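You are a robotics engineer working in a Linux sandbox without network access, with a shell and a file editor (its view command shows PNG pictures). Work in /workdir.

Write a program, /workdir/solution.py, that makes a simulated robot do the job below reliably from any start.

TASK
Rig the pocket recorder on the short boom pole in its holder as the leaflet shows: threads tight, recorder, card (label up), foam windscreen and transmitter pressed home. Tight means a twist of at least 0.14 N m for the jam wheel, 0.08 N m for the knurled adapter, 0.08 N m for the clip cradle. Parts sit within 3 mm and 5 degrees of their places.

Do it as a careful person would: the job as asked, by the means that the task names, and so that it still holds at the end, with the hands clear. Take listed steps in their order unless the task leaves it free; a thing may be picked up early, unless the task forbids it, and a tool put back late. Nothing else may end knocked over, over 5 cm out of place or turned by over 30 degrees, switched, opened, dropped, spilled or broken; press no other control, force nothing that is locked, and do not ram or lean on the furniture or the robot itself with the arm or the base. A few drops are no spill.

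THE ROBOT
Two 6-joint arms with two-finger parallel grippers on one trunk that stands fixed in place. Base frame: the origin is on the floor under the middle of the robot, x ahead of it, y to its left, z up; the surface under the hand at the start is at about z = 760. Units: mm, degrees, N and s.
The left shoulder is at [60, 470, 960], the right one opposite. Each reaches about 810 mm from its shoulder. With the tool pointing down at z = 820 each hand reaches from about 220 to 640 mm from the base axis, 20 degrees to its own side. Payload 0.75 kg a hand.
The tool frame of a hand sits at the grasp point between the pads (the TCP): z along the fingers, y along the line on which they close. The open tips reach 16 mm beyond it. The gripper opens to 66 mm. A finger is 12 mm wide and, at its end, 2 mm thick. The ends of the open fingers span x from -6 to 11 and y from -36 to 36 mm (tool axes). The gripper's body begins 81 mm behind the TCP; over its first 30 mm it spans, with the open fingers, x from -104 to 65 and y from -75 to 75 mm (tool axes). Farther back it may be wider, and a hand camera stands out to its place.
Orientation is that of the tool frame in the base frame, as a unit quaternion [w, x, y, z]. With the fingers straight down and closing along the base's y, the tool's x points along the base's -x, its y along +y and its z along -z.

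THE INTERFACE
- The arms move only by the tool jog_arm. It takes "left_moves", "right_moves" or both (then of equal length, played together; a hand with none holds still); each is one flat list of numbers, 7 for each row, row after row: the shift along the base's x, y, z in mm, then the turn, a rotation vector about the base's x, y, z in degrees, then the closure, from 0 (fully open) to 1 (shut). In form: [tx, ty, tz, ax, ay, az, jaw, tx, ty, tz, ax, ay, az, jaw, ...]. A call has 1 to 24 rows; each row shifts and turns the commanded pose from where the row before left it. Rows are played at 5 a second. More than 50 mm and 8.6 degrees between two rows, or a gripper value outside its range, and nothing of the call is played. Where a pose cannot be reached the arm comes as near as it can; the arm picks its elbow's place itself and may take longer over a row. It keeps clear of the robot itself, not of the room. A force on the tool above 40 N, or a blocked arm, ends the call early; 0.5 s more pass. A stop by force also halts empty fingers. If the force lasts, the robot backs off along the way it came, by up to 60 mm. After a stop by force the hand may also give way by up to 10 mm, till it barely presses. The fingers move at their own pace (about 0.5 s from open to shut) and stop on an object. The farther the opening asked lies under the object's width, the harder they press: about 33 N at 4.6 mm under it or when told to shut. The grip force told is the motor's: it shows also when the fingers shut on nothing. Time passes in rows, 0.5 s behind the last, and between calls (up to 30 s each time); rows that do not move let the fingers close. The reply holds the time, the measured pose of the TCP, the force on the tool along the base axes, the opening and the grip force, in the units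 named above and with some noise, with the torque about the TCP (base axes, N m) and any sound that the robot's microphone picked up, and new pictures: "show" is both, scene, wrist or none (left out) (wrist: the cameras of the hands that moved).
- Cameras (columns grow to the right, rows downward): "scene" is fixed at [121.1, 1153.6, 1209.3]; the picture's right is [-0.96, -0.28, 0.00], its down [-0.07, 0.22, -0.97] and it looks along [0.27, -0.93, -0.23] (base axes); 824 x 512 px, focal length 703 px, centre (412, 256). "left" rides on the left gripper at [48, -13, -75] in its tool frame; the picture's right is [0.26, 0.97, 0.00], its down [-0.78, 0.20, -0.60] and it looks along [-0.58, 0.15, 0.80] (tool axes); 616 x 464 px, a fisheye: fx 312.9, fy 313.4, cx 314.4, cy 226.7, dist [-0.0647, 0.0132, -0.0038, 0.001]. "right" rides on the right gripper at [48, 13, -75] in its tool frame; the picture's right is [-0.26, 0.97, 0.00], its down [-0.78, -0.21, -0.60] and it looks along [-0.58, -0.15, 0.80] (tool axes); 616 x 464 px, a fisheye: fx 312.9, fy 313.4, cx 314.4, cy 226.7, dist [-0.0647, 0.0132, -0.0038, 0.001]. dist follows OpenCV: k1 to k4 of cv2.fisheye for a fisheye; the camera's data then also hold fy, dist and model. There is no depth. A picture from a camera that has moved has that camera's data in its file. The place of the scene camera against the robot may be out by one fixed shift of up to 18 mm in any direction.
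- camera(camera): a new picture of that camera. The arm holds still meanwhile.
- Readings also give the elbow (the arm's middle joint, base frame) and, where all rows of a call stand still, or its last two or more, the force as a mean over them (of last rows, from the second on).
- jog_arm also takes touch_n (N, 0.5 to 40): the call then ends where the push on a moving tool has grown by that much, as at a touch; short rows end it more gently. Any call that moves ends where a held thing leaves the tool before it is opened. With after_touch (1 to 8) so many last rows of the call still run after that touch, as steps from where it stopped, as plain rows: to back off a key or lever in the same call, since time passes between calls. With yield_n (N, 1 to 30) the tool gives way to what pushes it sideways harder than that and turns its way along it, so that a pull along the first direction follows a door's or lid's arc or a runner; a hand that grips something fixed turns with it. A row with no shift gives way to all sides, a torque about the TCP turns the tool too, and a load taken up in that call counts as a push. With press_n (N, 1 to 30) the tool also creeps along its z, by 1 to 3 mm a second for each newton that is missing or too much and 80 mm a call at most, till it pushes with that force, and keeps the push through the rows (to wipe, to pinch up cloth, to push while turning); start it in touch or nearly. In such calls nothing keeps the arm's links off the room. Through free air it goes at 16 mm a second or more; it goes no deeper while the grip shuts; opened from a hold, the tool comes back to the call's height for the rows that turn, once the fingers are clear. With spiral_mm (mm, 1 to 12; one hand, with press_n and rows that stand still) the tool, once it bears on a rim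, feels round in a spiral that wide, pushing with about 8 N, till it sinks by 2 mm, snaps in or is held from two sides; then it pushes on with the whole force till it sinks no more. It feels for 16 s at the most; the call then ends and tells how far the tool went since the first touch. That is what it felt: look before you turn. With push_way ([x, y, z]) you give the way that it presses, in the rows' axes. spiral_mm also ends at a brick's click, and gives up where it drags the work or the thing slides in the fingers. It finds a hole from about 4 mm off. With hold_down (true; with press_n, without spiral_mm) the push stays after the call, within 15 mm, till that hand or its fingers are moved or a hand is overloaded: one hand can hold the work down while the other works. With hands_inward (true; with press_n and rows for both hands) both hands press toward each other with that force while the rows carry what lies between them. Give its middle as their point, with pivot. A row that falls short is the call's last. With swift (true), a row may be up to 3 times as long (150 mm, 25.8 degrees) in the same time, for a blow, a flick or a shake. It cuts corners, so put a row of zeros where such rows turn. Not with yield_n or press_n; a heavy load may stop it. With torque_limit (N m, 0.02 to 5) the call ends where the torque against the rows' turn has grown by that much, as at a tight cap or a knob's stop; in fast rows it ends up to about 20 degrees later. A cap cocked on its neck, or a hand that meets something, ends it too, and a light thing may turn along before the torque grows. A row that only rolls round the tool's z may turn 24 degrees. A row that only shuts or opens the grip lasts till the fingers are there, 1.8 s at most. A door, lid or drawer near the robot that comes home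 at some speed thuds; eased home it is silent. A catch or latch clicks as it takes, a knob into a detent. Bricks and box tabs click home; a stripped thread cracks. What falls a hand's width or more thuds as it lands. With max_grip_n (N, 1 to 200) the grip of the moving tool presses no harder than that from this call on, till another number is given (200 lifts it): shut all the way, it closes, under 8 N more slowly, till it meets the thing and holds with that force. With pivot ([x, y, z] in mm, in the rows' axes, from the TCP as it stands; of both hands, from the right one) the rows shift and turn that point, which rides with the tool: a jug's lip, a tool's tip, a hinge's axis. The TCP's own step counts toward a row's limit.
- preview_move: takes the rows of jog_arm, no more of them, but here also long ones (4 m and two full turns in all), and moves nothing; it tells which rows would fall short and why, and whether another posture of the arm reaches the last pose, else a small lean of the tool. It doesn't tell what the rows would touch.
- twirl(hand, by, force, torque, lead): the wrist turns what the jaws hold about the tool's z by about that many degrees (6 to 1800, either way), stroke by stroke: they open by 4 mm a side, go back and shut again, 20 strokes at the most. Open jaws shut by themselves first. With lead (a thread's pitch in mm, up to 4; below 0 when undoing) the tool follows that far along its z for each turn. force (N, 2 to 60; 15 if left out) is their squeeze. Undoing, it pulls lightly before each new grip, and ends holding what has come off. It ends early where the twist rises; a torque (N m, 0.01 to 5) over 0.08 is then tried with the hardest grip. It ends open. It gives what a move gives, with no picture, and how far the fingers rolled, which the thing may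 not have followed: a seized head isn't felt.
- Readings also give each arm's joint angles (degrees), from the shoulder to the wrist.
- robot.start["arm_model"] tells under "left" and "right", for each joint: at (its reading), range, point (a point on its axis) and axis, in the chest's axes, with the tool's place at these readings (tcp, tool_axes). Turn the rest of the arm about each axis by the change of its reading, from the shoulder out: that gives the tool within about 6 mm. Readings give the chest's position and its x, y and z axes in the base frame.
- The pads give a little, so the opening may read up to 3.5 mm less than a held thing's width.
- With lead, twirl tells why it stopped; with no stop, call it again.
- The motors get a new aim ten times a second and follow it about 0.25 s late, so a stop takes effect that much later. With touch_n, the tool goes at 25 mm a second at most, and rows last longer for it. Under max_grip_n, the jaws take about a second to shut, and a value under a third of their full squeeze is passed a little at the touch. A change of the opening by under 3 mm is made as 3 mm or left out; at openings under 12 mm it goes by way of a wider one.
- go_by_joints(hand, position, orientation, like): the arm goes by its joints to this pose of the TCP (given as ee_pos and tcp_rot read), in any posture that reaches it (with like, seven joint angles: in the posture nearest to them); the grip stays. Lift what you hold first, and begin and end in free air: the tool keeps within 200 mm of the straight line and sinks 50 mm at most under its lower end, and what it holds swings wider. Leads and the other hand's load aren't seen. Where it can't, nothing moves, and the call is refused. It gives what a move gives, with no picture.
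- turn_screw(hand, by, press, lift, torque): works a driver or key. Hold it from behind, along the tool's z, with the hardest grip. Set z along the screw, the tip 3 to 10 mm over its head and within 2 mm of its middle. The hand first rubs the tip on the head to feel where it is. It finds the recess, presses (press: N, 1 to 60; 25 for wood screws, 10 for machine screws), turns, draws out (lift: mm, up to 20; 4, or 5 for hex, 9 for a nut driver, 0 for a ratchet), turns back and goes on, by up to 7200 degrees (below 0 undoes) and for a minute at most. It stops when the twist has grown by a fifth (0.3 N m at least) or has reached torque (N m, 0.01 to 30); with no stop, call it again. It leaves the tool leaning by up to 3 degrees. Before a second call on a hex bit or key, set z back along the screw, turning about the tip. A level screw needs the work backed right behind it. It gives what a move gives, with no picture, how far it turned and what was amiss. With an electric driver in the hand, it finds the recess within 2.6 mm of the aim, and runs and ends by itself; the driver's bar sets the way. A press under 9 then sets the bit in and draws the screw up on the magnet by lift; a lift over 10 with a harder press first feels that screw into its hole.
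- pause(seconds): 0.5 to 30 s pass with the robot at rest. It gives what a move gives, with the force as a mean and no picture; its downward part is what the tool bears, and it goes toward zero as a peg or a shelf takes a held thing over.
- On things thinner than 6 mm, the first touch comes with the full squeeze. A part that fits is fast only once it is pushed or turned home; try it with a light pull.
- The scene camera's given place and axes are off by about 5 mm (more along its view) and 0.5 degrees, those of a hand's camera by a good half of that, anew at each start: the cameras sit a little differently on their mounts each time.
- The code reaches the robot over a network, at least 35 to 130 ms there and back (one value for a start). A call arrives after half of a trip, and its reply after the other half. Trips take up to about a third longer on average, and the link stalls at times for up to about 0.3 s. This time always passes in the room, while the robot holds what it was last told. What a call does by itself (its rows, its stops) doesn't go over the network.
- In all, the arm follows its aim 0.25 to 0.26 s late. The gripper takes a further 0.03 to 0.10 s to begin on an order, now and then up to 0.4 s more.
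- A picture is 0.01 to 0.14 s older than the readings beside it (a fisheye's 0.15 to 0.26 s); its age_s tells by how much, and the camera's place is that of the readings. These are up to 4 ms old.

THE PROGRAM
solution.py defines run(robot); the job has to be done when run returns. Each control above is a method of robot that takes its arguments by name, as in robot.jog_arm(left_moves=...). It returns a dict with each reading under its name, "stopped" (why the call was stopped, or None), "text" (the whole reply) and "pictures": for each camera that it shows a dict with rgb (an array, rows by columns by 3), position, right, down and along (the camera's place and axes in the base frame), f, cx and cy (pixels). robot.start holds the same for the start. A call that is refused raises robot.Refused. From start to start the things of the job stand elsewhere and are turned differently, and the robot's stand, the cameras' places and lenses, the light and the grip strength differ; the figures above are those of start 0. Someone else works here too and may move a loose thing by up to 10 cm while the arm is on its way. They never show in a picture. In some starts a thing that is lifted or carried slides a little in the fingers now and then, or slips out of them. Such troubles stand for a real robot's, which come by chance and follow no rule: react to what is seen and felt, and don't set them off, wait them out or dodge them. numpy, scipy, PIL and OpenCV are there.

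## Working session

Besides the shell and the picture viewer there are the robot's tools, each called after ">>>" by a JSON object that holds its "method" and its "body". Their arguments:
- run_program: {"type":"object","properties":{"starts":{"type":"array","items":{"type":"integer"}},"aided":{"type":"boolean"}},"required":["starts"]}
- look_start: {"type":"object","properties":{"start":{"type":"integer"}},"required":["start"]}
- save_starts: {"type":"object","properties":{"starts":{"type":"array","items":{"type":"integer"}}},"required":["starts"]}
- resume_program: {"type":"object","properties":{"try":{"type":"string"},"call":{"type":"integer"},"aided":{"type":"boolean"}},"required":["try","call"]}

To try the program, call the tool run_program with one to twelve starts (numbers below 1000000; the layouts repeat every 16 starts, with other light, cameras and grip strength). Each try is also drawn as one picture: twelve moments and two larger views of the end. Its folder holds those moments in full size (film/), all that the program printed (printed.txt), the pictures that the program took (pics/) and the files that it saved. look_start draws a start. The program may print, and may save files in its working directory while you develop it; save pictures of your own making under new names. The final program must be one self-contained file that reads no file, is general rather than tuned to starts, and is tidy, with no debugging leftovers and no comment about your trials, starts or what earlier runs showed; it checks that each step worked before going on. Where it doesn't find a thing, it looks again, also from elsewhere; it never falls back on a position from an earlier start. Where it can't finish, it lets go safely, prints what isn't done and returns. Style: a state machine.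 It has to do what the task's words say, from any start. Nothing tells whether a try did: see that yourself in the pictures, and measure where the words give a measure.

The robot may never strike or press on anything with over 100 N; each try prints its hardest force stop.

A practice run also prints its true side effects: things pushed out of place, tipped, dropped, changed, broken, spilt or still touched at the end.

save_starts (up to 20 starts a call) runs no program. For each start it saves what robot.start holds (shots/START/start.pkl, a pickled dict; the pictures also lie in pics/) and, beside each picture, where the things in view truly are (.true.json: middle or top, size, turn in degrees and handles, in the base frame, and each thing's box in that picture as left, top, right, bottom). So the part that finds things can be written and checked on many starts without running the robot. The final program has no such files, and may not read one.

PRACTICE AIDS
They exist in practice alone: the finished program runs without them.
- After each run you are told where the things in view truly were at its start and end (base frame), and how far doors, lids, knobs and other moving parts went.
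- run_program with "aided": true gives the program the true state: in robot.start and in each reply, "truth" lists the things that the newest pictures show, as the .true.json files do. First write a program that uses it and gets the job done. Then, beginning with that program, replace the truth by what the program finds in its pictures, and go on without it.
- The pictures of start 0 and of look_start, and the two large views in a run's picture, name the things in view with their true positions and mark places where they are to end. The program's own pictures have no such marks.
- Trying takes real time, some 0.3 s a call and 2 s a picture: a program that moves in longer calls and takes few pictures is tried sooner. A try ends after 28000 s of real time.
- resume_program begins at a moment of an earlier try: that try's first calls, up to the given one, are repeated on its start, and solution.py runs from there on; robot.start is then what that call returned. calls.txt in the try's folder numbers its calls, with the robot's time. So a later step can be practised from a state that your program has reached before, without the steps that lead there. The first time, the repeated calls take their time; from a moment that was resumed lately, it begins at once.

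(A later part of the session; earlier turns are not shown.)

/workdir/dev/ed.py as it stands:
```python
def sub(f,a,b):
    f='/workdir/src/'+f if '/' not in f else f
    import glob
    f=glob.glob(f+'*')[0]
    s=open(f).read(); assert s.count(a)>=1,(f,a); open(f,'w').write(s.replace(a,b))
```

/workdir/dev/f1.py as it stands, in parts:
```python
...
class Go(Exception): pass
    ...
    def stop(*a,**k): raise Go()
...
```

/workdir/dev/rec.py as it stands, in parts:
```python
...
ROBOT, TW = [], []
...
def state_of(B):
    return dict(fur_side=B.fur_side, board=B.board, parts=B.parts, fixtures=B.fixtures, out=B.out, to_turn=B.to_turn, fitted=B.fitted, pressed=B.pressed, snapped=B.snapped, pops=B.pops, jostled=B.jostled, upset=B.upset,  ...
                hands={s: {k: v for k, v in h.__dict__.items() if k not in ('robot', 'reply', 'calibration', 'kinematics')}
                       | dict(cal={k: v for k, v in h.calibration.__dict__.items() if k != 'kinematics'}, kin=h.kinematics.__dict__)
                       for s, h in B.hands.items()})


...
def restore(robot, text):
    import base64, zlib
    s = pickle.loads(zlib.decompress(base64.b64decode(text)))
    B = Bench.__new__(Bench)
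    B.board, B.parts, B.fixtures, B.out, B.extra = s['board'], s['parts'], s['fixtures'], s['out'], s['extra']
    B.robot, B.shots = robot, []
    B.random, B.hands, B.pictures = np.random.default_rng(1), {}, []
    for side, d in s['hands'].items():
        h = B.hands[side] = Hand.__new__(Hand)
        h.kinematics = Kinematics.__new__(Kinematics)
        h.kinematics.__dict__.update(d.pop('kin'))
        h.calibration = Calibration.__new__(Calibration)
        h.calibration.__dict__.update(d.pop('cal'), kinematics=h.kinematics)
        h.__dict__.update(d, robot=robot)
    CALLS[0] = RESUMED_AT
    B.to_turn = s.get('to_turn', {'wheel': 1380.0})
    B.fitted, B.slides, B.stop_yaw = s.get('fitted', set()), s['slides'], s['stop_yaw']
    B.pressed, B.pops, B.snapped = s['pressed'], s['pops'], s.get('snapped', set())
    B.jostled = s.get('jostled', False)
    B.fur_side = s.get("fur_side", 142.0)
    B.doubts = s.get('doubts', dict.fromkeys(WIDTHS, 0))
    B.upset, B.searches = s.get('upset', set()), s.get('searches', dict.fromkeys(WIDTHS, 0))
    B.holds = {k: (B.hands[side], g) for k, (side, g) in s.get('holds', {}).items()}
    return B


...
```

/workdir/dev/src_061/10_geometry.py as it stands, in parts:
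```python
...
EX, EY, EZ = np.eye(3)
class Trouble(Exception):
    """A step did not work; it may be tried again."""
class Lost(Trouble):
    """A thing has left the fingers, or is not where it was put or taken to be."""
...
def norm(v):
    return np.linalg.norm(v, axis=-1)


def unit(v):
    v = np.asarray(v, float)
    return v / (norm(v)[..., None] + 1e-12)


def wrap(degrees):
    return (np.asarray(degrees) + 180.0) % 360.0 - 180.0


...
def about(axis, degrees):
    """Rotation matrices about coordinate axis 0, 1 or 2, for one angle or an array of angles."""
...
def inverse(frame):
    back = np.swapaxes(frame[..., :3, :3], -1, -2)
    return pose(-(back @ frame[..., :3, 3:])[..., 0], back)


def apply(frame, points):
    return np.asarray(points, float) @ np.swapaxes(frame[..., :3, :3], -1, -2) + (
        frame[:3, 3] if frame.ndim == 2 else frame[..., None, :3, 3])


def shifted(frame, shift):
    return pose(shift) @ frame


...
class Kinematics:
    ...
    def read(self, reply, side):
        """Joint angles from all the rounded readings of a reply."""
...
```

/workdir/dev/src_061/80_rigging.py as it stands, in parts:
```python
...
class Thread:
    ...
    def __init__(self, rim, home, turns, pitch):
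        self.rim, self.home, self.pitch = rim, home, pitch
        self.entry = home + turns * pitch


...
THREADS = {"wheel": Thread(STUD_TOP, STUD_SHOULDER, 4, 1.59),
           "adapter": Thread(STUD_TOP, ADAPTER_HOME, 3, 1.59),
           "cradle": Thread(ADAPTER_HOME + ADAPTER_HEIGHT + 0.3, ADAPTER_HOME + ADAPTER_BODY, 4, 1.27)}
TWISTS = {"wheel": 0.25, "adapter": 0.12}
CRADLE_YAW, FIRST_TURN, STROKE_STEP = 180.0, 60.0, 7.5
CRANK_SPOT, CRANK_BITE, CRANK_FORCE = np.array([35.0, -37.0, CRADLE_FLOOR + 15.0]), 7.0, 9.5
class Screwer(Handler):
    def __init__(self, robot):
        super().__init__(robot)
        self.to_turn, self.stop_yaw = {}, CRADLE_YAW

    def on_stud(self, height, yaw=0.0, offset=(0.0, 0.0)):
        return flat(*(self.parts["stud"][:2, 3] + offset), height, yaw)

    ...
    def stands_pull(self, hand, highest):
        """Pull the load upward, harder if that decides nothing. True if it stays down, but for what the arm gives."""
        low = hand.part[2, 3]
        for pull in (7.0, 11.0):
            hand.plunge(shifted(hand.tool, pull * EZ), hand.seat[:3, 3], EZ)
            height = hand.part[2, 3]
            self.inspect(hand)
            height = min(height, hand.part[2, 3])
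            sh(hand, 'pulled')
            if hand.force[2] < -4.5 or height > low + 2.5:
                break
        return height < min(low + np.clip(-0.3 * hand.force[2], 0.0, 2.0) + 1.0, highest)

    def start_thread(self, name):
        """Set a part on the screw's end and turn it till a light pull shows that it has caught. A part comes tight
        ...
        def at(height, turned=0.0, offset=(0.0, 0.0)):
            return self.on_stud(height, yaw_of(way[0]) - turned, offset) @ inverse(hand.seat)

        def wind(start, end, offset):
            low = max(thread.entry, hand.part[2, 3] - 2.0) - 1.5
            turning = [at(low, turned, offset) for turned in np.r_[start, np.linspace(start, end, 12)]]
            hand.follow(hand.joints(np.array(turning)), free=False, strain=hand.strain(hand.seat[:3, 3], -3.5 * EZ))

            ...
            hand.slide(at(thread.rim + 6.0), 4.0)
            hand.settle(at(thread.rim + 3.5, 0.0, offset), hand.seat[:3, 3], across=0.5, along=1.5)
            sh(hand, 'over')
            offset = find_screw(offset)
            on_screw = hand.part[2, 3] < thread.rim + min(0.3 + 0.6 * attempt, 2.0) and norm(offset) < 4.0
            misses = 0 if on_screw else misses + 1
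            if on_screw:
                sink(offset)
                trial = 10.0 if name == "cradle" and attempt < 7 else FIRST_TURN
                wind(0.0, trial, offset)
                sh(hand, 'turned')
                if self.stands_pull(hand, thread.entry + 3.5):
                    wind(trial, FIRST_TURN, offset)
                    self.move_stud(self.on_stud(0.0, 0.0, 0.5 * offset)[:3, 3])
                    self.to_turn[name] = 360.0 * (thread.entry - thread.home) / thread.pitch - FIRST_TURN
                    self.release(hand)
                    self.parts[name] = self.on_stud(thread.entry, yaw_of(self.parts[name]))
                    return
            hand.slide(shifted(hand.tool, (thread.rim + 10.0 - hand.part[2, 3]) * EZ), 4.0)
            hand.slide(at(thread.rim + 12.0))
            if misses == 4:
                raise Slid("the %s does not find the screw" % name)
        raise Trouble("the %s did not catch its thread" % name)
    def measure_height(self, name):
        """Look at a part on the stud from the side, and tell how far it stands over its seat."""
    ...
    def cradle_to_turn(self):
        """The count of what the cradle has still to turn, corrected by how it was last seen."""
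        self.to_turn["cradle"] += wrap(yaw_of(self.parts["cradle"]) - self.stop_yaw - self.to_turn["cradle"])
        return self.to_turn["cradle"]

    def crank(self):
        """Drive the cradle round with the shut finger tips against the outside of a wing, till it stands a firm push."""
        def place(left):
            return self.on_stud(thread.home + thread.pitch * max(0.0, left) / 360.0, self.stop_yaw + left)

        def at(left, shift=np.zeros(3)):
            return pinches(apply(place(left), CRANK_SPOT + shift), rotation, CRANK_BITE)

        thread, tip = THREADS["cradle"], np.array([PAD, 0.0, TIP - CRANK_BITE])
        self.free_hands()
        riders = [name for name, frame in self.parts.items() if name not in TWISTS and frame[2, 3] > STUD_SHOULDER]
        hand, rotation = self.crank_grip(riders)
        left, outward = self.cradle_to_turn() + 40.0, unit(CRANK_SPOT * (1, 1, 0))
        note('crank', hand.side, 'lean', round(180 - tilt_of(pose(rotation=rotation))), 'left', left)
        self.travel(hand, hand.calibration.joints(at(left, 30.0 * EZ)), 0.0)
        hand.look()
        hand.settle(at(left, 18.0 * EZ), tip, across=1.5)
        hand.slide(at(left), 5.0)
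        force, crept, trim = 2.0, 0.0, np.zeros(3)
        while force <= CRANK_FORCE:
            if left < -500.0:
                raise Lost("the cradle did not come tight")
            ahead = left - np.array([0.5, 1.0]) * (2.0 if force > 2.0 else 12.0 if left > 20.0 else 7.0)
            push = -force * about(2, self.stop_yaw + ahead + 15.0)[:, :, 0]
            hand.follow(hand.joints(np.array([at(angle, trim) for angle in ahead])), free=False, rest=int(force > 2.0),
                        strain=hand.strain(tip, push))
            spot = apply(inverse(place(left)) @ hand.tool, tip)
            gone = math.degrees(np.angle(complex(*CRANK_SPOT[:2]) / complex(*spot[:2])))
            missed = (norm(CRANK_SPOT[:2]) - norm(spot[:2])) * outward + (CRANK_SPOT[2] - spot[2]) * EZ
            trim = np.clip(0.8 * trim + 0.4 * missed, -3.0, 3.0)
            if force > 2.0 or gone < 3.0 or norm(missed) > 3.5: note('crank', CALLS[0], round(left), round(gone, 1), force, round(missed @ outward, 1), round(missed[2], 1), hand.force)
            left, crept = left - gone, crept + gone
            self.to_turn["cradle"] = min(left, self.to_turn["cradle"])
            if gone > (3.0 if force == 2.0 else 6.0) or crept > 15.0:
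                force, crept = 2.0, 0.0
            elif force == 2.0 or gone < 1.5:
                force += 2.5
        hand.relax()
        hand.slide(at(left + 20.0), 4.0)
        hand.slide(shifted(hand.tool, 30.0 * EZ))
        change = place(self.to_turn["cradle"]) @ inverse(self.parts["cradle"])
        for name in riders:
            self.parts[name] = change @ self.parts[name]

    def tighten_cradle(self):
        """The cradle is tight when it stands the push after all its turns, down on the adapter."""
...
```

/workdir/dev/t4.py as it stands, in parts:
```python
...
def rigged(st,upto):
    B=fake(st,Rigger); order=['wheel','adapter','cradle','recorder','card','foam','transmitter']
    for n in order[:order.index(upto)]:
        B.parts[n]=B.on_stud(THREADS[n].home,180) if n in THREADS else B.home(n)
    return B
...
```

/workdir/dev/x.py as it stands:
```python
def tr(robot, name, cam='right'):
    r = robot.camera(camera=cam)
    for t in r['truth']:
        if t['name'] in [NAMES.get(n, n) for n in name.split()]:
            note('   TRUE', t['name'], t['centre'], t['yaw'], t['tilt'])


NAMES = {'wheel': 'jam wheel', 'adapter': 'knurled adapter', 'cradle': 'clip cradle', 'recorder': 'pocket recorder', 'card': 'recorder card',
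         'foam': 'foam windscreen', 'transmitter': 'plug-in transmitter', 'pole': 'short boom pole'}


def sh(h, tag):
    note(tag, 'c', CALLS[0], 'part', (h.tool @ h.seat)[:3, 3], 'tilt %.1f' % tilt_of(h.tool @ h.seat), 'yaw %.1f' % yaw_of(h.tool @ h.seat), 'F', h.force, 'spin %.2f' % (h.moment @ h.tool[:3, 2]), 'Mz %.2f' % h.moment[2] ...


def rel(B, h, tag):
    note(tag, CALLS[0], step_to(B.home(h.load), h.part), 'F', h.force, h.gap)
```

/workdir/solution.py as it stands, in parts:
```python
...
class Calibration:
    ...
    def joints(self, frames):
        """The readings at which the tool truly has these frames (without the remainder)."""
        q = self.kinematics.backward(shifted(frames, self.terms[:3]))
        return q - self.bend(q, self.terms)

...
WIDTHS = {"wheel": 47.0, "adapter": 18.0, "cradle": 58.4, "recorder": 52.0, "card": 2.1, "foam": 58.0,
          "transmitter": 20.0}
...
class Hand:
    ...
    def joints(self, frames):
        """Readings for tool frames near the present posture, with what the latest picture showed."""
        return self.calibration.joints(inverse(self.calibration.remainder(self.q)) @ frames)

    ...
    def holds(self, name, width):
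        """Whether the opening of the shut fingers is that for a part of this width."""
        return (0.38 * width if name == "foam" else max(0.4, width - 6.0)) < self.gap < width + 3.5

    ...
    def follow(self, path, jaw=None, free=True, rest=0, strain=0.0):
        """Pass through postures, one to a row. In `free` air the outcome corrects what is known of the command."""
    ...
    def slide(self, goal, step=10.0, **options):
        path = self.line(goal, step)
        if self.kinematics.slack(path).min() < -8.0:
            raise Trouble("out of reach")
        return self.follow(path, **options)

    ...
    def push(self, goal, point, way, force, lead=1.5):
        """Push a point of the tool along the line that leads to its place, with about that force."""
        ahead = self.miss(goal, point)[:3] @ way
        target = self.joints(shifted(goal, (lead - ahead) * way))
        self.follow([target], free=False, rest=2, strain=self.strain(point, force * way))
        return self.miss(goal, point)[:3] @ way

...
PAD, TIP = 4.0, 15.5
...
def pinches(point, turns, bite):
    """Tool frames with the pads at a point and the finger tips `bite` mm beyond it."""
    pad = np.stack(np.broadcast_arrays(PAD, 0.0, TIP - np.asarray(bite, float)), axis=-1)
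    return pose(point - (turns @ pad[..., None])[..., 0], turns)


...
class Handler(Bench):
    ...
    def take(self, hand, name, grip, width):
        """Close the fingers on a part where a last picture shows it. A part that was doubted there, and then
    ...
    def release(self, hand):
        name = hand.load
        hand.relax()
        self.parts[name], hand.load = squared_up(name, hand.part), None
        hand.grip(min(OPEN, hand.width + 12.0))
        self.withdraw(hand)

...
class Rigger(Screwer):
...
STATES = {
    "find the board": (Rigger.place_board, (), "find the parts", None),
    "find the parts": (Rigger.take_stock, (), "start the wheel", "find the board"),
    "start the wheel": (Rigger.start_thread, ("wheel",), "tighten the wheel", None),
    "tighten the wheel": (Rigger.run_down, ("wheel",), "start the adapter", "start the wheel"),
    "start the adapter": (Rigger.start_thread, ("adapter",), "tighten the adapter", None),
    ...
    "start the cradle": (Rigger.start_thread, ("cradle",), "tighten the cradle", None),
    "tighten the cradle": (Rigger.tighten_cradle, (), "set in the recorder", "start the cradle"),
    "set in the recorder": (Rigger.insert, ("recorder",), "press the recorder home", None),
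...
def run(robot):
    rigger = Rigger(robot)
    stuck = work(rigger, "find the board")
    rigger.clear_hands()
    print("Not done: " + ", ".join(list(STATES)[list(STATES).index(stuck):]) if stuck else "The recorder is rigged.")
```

```bash
cd /workdir; cat src/60_bench.py; cat dev/ed.py dev/build.py
```

```text
# ----------------------------------------------------------------------------------------------------------------------
# Moving about over the board, and looking at it
# ----------------------------------------------------------------------------------------------------------------------
SIGHT = unit([-0.25, 0.0, 0.97])


def tool_turns(azimuth, lean, spin):
    """Tool orientations that point down, leaned toward an azimuth; without spin the camera is on the near side."""
    return about(2, azimuth) @ about(1, 180.0 - np.asarray(lean, float)) @ about(2, spin)


def spaced(waypoints, kinematics, step):
    """Postures along straight joint moves, no more than `step` mm apart at the tool."""
    path = []
    for first, second in zip(waypoints, waypoints[1:]):
        probe = kinematics.forward(first + np.linspace(0, 1, 9)[:, None] * (second - first))
        moves = small_steps(probe[:-1], probe[1:])
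        length = 8 * max(norm(moves[:, :3]).max(), 5.6 * norm(moves[:, 3:]).max(), 0.45 * np.abs(second - first).max())
        count = int(length / step) + 1
        path += list(first + np.arange(1, count + 1)[:, None] / count * (second - first))


class Bench:
    """The board with what is known to lie on it, and the two hands. One hand works while the other is parked."""

    def __init__(self, robot):
        self.robot, self.board, self.shots = robot, np.zeros(3), []
        self.hands = {side: Hand(robot, side) for side in ("right", "left")}
        self.parts, self.upset, self.searches = {}, set(), dict.fromkeys(WIDTHS, 0)
        self.fixtures = boxes_at(np.eye(4), [((-150, 150), (-450, 450), (0, 40)), ((20, 150), (-80, 420), (0, 105))])
        self.random = np.random.default_rng(0)
        self.out, self.fur_side = {"right", "left"}, BOARD_HALF[0] - 3.0

    def boxes(self, *without):
        boxes = surroundings(self.board) + fur_box(self.fur_side) + self.fixtures
        for name, frame in self.parts.items():
            if name not in without:
                boxes = boxes + boxes_at(frame, BOUNDS[name])
        return boxes

    def balls(self, hand, jaw=None):
        balls = hand_balls(max(hand.gap, jaw or 0.0))
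        return np.vstack([balls, load_balls(hand.load, hand.seat)]) if hand.load else balls

    def route(self, hand, goal, jaw=None):
        """Waypoints to a posture: straight if there is room, else the shortest detour overhead that is found."""
        calibration, balls, boxes = hand.calibration, self.balls(hand, jaw), FLOORS + self.boxes()
        ends = calibration.modelled(np.array([hand.q, goal]), calibration.terms)
        tight = room_for(ends, balls, boxes)

        def spare(waypoints):
            frames = calibration.modelled(spaced(waypoints, hand.kinematics, 12.0), calibration.terms)
            away = norm(frames[:, None, :3, 3] - ends[:, :3, 3])
            return (room_for(frames, balls, boxes) - np.minimum(28.0, (0.8 * tight - 1.0 + 0.2 * away).min(axis=1))).min()

        def lifted(index, height):
            shift = height * np.r_[self.random.normal((-0.3, 0.0), 0.35), 1.0]
            q = calibration.joints(shifted(ends[index], shift))
            return np.clip(q, *(hand.kinematics.limits + (5.0, -5.0)).T)

        options = [[hand.q, goal]]
        for height in np.repeat((25.0, 50.0, 80.0, 120.0, 170.0, 140.0, 200.0, 240.0), 4):
            first, second = lifted(0, height), lifted(1, height)
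            options += [[hand.q, first, goal], [hand.q, second, goal], [hand.q, first, second, goal]]
        best = (-1e3, None)
        for waypoints in options:
            if len(waypoints) > 2 and (np.ptp(np.array(waypoints)[:, 3::2], axis=0)
                                       > np.abs(goal - hand.q)[3::2] + 90.0).any():
                continue
            if len(waypoints) == 2 or hand.kinematics.slack(np.array(waypoints[1:-1])).min() > -5.0:
                best = max(best, (spare(waypoints), waypoints), key=lambda option: option[0])
                if best[0] >= 0.0:
                    break
        if best[0] < -8.0:
            raise Trouble("no free way")
        return best[1]

    def make_way(self, hand):
        for side in self.out - {hand.side}:
            self.park(self.hands[side])
        self.out = {hand.side}

    def travel(self, hand, goal, jaw=None):
        """Go to a posture through free air, with the other hand out of the way."""
        self.make_way(hand)
        self.go(hand, goal, jaw)

    def go(self, hand, goal, jaw=None):
        path = spaced(self.route(hand, goal, jaw), hand.kinematics, 40.0)
        before = np.vstack([hand.q, path])[-2]
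        if not hand.follow(np.vstack([path[:-1], before + np.array([[0.6], [0.9], [1.0]]) * (goal - before)]), jaw):
            raise Trouble("the %s arm was stopped: %s" % (hand.side, hand.stopped))

    def park(self, hand):
        outward = 1.0 if hand.side == "left" else -1.0
        self.go(hand, hand.kinematics.backward(pose((330.0, 560.0 * outward, 1030.0), tool_turns(0.0, 0.0, 0.0))))

    def viewpoint(self, hand, target, distance, elevation=60.0, unlike=(), toward=None, without=()):
        """A posture that shows a point between the fingers, seen from about that elevation or along `toward`."""
        count = 1500
        turns = tool_turns(self.random.uniform(-180, 180, count), 85.0 * np.sqrt(self.random.uniform(0, 1, count)),
                           self.random.uniform(-180, 180, count))
        sights = turns @ SIGHT
        eyes = target - distance * sights
        frames = pose(eyes - turns @ hand.calibration.mount[:3, 3], turns)
        q = hand.calibration.joints(frames)
        if toward is None:
            cost = np.abs(np.degrees(np.arcsin(-sights[:, 2])) - elevation)
        else:
            cost = np.degrees(np.arccos(np.clip(sights @ unit(toward), -1.0, 1.0)))
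        cost = cost + 0.08 * np.abs(q - hand.q).max(axis=1) + 0.04 * np.abs(q[:, 3::2]).max(axis=1)
        for eye in unlike:
            cost += 1.3 * np.maximum(0.0, 40.0 - np.degrees(np.arccos(np.clip(sights @ unit(target - eye), -1.0, 1.0))))
        good = np.flatnonzero((hand.kinematics.slack(q) > 4.0) & (q[:, 4] > 20.0))
        good = good[room_for(frames[good], self.balls(hand), FLOORS + self.boxes()) > 22.0]
        if not len(good):
            return None, 1e3
        lines = target - sights[good, None] * np.linspace(15.0, distance, 20)[:, None]
        cost[good] += 60.0 * (clearance(lines, 0.0, self.boxes(*without)) < 2.0)
        best = good[np.argmin(cost[good])]
        return q[best], cost[best]

    def view(self, target, distance, hand=None, cells=0, **wishes):
        """A picture of a point, by the given hand or else by the one that is better placed."""
        for _ in range(3):
            choices = []
            for other in [hand] if hand else self.hands.values():
                q, cost = self.viewpoint(other, np.asarray(target, float), distance, **wishes)
                choices.append((cost + 15.0 * (other.side not in self.out), other, q))
            _, chosen, q = min(choices, key=lambda choice: choice[0])
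            if q is None:
                distance *= 1.2
                continue
            try:
                self.travel(chosen, q)
                return chosen.look(cells)
            except Lost:
                raise
            except Trouble as trouble:
                print("on the way to a view: %s" % trouble)
        raise Trouble("no place to look from")

    def place_board(self):
        """Find the board roughly, in pictures of all cameras from wherever they have stood when this was called."""
        self.shots += [self.robot.camera(camera=camera)["pictures"][camera] for camera in ("scene", *self.hands)]
        self.board = find_board(self.shots)
        for side, hand in self.hands.items():
            hand.calibration, hand.gain = Calibration(hand.kinematics, side, self.board), ROOM_GAIN

    def anchor(self, hand):
        """Tie an arm to the board with a picture of the board's corner on its side."""
        end = 1.0 if hand.side == "left" else -1.0
        for x, y, distance in ((-60, 340, 270), (-90, 360, 240), (0, 330, 300), (-100, 300, 270), (40, 360, 250)):
            picture = self.view((x, y * end, 0.0), distance, hand, cells=4, elevation=80.0)
            if picture.located:
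                hand.find_fingers(picture)
                return picture
        raise Lost("the board's grid was not recognised")

    def survey(self):
        """Pictures of the whole board from both hands."""
        pictures = []
        for side, end in (("left", 1.0), ("right", -1.0)):
            hand = self.hands[side]
            if not hand.calibration.sightings:
                pictures.append(self.anchor(hand))
            middle = np.clip(-self.board[1], -100.0, 100.0)
            for x, share in ((30, 0.0), (-50, 0.25), (0, 0.5), (-50, 0.75), (10, 1.0)):
                y = 370.0 * end + share * (middle - 370.0 * end)
                pictures.append(self.view((x, y, 0.0), 260.0, hand, elevation=68.0,
                                          unlike=[picture.frame[:3, 3] for picture in pictures[-1:]]))
                if pictures[-1].located and len(hand.calibration.seats) < 4:
                    hand.find_fingers(pictures[-1])
        return [picture for picture in pictures if picture.located]

    def covers(self, *without):
        return [(SHAPES[name], frame) for name, frame in self.parts.items() if name not in without]

    def take_stock(self):
        """Find the holder, the parts and the wooden blocks."""
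        pictures = self.survey()
        self.board = np.mean([hand.calibration.terms[:3] for hand in self.hands.values()], axis=0)
        holder = find_holder(pictures)
        note('holder', holder.frame[:3, 3], round(holder.quality, 2), len(pictures))
        if holder.quality < 0.2:
            raise Lost("the pole's holder was not found")
        self.parts = {"holder": holder.frame, "stud": flat(*holder.frame[:2, 3], 0.0, 0.0)}
        for name in ("wheel", "transmitter", "cradle", "recorder", "foam", "adapter", "card"):
            fit = search(name, pictures, self.covers(), Evidence(pictures, main_colour(name), self.covers()), EVERYWHERE)
            note('stock', name, fit and (fit.frame[:3, 3], round(fit.merit, 2)))
            if fit and fit.merit > 0.3:
                self.parts[name] = fit.frame
        self.fixtures = find_blocks(pictures, self.covers())

    def views(self, target, distance, count=2, earlier=(), **wishes):
        """Pictures of a point from different sides."""
        pictures = list(earlier)
        for _ in range(count):
            pictures.append(self.view(target, distance, unlike=[picture.frame[:3, 3] for picture in pictures], **wishes))
        return pictures

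    def refit(self, name, pictures, shift=3.0, yaw=6.0, least=0.35):
        """Correct the place of a part from new pictures. False if it is not there."""
        guess = self.parts[name]
        fit = Fit(pictures, SHAPES[name], guess, lying_spread(guess, shift, yaw), (14, 10, 7, 5, 3, 2, 2), self.covers(name))
        note('refit', name, step_to(guess, fit.frame), round(fit.quality, 2), round(fit.seen, 2), off_truth(self, name, fit.frame))
        if fit.quality < least or fit.seen < 0.7 * least:
            return False
        self.parts[name] = squared_up(name, fit.frame)
        return True

    def spot_part(self, name, pictures, region, least):
        """Search pictures for a part, and take note of its place if it is there. One that fell may lie on the holder."""
        fallen, covers = name in self.upset, self.covers(name)
        pole = [(SHAPES["holder"][1:], self.parts["holder"])] * (name in ("cradle", "recorder", "foam"))
        on_holder = (blackness if name == "cradle" else main_colour(name), pole + self.covers(name, "holder"))
        best = None
        for likeness, masks in [(main_colour(name), covers)] + [on_holder] * fallen:
            if best is None or best.merit < BELIEVED[name] + 0.15:
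                fit = search(name, pictures, covers, Evidence(pictures, likeness, masks), region, fallen)
                note('find', name, region.sum(), fit and (fit.frame[:3, 3], fit.frame[2, :3], round(float(fit.merit), 2), off_truth(self, name, fit.frame)))
                if fit and fit.merit > (best.merit if best else least):
                    best = fit
        if best:
            self.parts[name] = squared_up(name, best.frame)
        return best is not None

    def spot_on_rig(self, name):
        """A part that fell over the rig may have come to rest on top of it."""
        rig = [other for other, frame in self.parts.items() if other == "stud" or frame[2, 3] > STUD_SHOULDER - 10.0]
        top = max(apply(self.parts[other], solid_points(other))[:, 2].max() for other in rig)
        spot = np.r_[self.parts["stud"][:2, 3], top - 4.0]
        pictures = self.views(spot + 10.0 * EZ, 200.0, 3, elevation=45.0, without=rig)
        alike = [cover for cover in self.covers() if cover[0][0].tint == SHAPES[name][0].tint]
        evidence = Evidence(pictures, main_colour(name), alike)
        fit = search(name, pictures, self.covers(), evidence, norm(MAP - spot[:2]) < 80.0, True, spot[2])
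        note('on rig', name, fit and (fit.frame[:3, 3], fit.frame[2, :3], round(float(fit.merit), 2), off_truth(self, name, fit.frame)))
        if fit and fit.merit > BELIEVED[name] and apply(fit.frame, middle_of(name))[2] > STUD_SHOULDER:
            self.parts[name] = squared_up(name, right_way_round(name, pictures, fit.frame, self.covers()))
        return name in self.parts

    def find(self, name):
        """Look for a loose part: where it was last, round that place, on the rig, and all over the board."""
        unsearched, least = EVERYWHERE.copy(), max(0.28, BELIEVED[name] - 0.06 * self.searches[name])
        near_rig = name not in self.parts or norm(self.parts[name][:2, 3] - self.parts["stud"][:2, 3]) < 120.0
        for attempt in range(5):
            if name in self.parts:
                spot = apply(self.parts[name], middle_of(name))
                distance = 210.0 if name == "recorder" else 175.0
                pictures = self.views(spot, distance, 2 + (name in self.upset), without=(name,))
                if spot[2] > STUD_SHOULDER and self.refit(name, pictures):
                    return
                away = norm(MAP - spot[:2])
                if self.spot_part(name, pictures, away < 35.0, least):
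                    self.parts[name] = right_way_round(name, pictures, self.parts[name], self.covers(name))
                    points = apply(self.parts[name], solid_points(name))
                    if clearance(points, 0.0, fur_box(self.fur_side)) < 25.0:
                        self.fur_side = points[:, 0].max() + 25.0
                    return self.find_front(name)
                if attempt > 0 and name in self.upset:
                    unsearched &= away > 20.0
                self.upset.update([name] * (attempt > 0))
                pictures = self.views(spot * (1, 1, 0), 290.0, 3, pictures, elevation=70.0, without=(name,))
                if self.spot_part(name, pictures, unsearched & (away < 200.0), 0.8 * least):
                    continue
                del self.parts[name]
            if near_rig and name in self.upset and self.spot_on_rig(name):
                continue
            near_rig = False
            self.upset.add(name)
            self.spot_part(name, self.survey(), unsearched, 0.7 * least)
        self.searches[name] += 1
        raise Trouble("the %s was not found" % name)

    def find_front(self, name):
        """The outlines do not tell where the foam's mouth and the labels are: look for them on both sides.
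        If only one side can be seen well, and is blank, the other is the front."""
        if name not in FRONTS or (name == "card" and self.parts[name][2, 2] < 0.9) or (
                name == "transmitter" and name not in self.upset):
            return
        spot, facing = FRONTS[name]
        sides, eyes, blank = [self.parts[name], flipped(name, self.parts[name], np.cross(facing, EX))], [[], []], [0.0, 0.0]
        for side in (0, 1, 0, 1):
            frame = sides[side]
            middle, outward = apply(frame, spot), frame[:3, :3] @ facing
            if outward[2] < -0.7:
                continue
            picture = self.view(middle, 150.0, toward=-outward - 0.8 * EZ, without=(name,), unlike=eyes[side])
            eyes[side].append(picture.frame[:3, 3])
            fit = Fit([picture], SHAPES[name][:1], frame, lying_spread(frame, 1.5, 3.0), covers=self.covers(name))
            squarely = unit(picture.frame[:3, 3] - middle) @ outward
            note('squarely', round(squarely, 2))
            if squarely > 0.3 and shows_front(name, picture, fit.frame):
                self.parts[name] = frame
                return
            blank[side] = max(blank[side], squarely)
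        if min(blank) > min(0.5, max(blank) - 0.15):
            raise Trouble("the front of the %s was not seen" % name)
        self.parts[name] = sides[np.argmin(blank)]
def sub(f,a,b):
    f='/workdir/src/'+f if '/' not in f else f
    import glob
    f=glob.glob(f+'*')[0]
    s=open(f).read(); assert s.count(a)>=1,(f,a); open(f,'w').write(s.replace(a,b))
import glob,sys,base64,zlib
parts=[open(f).read() for f in sorted(glob.glob('/workdir/src/*.py'))]
for f in sys.argv[1:]:
    if ':' in f:
        run,call=f.split(':'); d=glob.glob(f'/workdir/runs/{run}*')[0]
        parts.append('RESUMED_AT=%s\nSTATE=%r'%(call,base64.b64encode(zlib.compress(open(f'{d}/state_{call}.pkl','rb').read())).decode()))
    else: parts.append(open(f).read())
open('/workdir/solution.py','w').write('\n\n\n'.join(p.strip('\n') for p in parts)+'\n')
```

```bash
cd /workdir/dev; cp -r ../src src_063; cat > e.py <<'E'
from ed import sub
sub('80','''        self.entry = home + turns * pitch
''','''        self.entry, self.degrees = home + turns * pitch, 360.0 * turns
''')
sub('80','''        self.to_turn, self.stop_yaw = {}, CRADLE_YAW
''','''        self.to_turn, self.stop_yaw, self.restarts = {}, CRADLE_YAW, 0

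    @property
    def askew(self):
        return abs(wrap(self.stop_yaw - CRADLE_YAW)) > 4.0
''')
sub('80','if hand.force[2] < -4.5 or height > low + 2.5:','if hand.force[2] < -6.5 or height > low + 2.5:')
sub('80','''                trial = 10.0 if name == "cradle" and attempt < 7 else FIRST_TURN
''','''                trial = TRIAL_TURN if name == "cradle" and attempt < 7 else FIRST_TURN
''')
sub('80','''                    wind(trial, FIRST_TURN, offset)
''','''                    hand.push(at(thread.entry, trial, offset), hand.seat[:3, 3], -EZ, 4.0)
                    wind(trial, FIRST_TURN, offset)
''')
sub('80','360.0 * (thread.entry - thread.home) / thread.pitch - FIRST_TURN','thread.degrees - FIRST_TURN')
sub('80','CRADLE_YAW, FIRST_TURN, STROKE_STEP = 180.0, 60.0, 7.5','CRADLE_YAW, TRIAL_TURN, FIRST_TURN, STROKE_STEP = 180.0, 4.0, 60.0, 7.5')
sub('80','''    def crank(self):
        """Drive the cradle round with the shut finger tips against the outside of a wing, till it stands a firm push."""
''','''    def crank(self, sense=1.0, until=np.inf):
        """Drive the cradle round with the shut finger tips against the outside of a wing, till it stands a firm push.
        With a negative sense it is undone, `until` it is so many degrees from its stop."""
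''')
sub('80','''            return pinches(apply(place(left), CRANK_SPOT + shift), rotation, CRANK_BITE)

        thread, tip = THREADS["cradle"], np.array([PAD, 0.0, TIP - CRANK_BITE])
''','''            return pinches(apply(place(left), wing + shift), rotation, CRANK_BITE)

        thread, wing, tip = THREADS["cradle"], CRANK_SPOT * (sense, 1, 1), np.array([PAD, 0.0, TIP - CRANK_BITE])
''')
sub('80','self.cradle_to_turn() + 40.0, unit(CRANK_SPOT * (1, 1, 0))','self.cradle_to_turn() + 40.0 * sense, unit(wing * (1, 1, 0))')
sub('80','        while force <= CRANK_FORCE:\n','        while force <= CRANK_FORCE and left < until:\n')
sub('80','ahead = left - np.array([0.5, 1.0]) * (','ahead = left - sense * np.array([0.5, 1.0]) * (')
sub('80','push = -force * about(2, self.stop_yaw + ahead + 15.0)','push = -sense * force * about(2, self.stop_yaw + ahead + 15.0 * sense)')
sub('80','''            gone = math.degrees(np.angle(complex(*CRANK_SPOT[:2]) / complex(*spot[:2])))
            missed = (norm(CRANK_SPOT[:2]) - norm(spot[:2])) * outward + (CRANK_SPOT[2] - spot[2]) * EZ
''','''            gone = sense * math.degrees(np.angle(complex(*wing[:2]) / complex(*spot[:2])))
            missed = (norm(wing[:2]) - norm(spot[:2])) * outward + (wing[2] - spot[2]) * EZ
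''')
sub('80','''            left, crept = left - gone, crept + gone
            self.to_turn["cradle"] = min(left, self.to_turn["cradle"])
''','''            left, crept = left - sense * gone, crept + gone
            self.to_turn["cradle"] = (min if sense > 0 else max)(left, self.to_turn["cradle"])
''')
sub('80','hand.slide(at(left + 20.0), 4.0)','hand.slide(at(left + 20.0 * sense), 4.0)')
s=open('/workdir/src/80_rigging.py').read().rstrip('\n')
s+='''

    def take_off_cradle(self):
        """Crank the cradle back, then undo the last of its thread with a grip on its wings and lift it off."""
        thread, (hand, grip) = THREADS["cradle"], self.holds["cradle"]
        self.crank(-1.0, thread.degrees - 55.0)
        self.measure_height("cradle")
        engaged = thread.degrees - self.cradle_to_turn()
        if engaged > 90.0:
            raise Trouble("the cradle did not come loose")
        self.take(hand, "cradle", grip, WIDTHS["cradle"])
        turning = np.array([self.on_stud(thread.entry, self.stop_yaw + angle) for angle in np.linspace(-engaged, 20.0, 16)])
        hand.follow(hand.joints(turning @ inverse(hand.seat)), free=False, rest=1)
        sh(hand, 'undone')
        if self.stands_pull(hand, thread.entry + 3.5):
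            self.release(hand)
            self.to_turn["cradle"] = thread.degrees
            raise Trouble("the cradle did not come off")
        hand.slide(shifted(hand.tool, 25.0 * EZ), 4.0)
        self.stop_yaw = CRADLE_YAW

    def mount_cradle(self):
        """Tighten the cradle. If it stops out of line with the pole, it has to catch its thread anew."""
        self.tighten_cradle()
        if self.askew and self.restarts < 2:
            self.restarts += 1
            self.take_off_cradle()
            raise Lost("the cradle came tight out of line with the pole")
'''
open('/workdir/src/80_rigging.py','w').write(s)
sub('90','(Rigger.tighten_cradle, ()','(Rigger.mount_cradle, ()')
sub('90','''    print("Not done: " + ", ".join(list(STATES)[list(STATES).index(stuck):]) if stuck else "The recorder is rigged.")''',
'''    undone = list(STATES)[list(STATES).index(stuck):] if stuck else []
    undone += ["line the cradle up with the pole"] * rigger.askew
    print("Not done: " + ", ".join(undone) if undone else "The recorder is rigged.")''')
sub('/workdir/dev/rec.py','stop_yaw=B.stop_yaw,','stop_yaw=B.stop_yaw, restarts=B.restarts,')
sub('/workdir/dev/rec.py',"    B.jostled = s.get('jostled', False)","    B.jostled, B.restarts = s.get('jostled', False), s.get('restarts', 0)")
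E
python e.py; grep -n "def wrap" -A3 ../src/10_geometry.py
cat > askew.py <<'E'
def forced_start(self, name):
    global CRADLE_YAW
    if not self.restarts:
        CRADLE_YAW = 165.0
    try:
        Screwer.start_thread(self, name)
    finally:
        CRADLE_YAW = 180.0


STATES["start the cradle"] = (forced_start,) + STATES["start the cradle"][1:]
_crank = Screwer.crank


def _logged_crank(self, sense=1.0, until=np.inf):
    _crank(self, sense, until)
    if sense < 0 and 'truth' in ROBOT[0].start:
        tr(ROBOT[0], 'cradle adapter wheel', list(self.out)[0])


Screwer.crank = _logged_crank
E
python build.py rec.py x.py askew.py; python -m pyflakes ../solution.py | head
```

```text
41:def wrap(degrees):
42-    return (np.asarray(degrees) + 180.0) % 360.0 - 180.0
43-
44-
python3.13: No module named pyflakes
```

```bash
cd /workdir/dev; cat > e.py <<'E'
from ed import sub
sub('80','return abs(wrap(self.stop_yaw - CRADLE_YAW)) > 4.0','return bool(abs(wrap(self.stop_yaw - CRADLE_YAW)) > 4.0)')
E
python e.py; python build.py rec.py x.py askew.py; python -c "import ast;ast.parse(open('/workdir/solution.py').read())"
```

```text
(no output)
```

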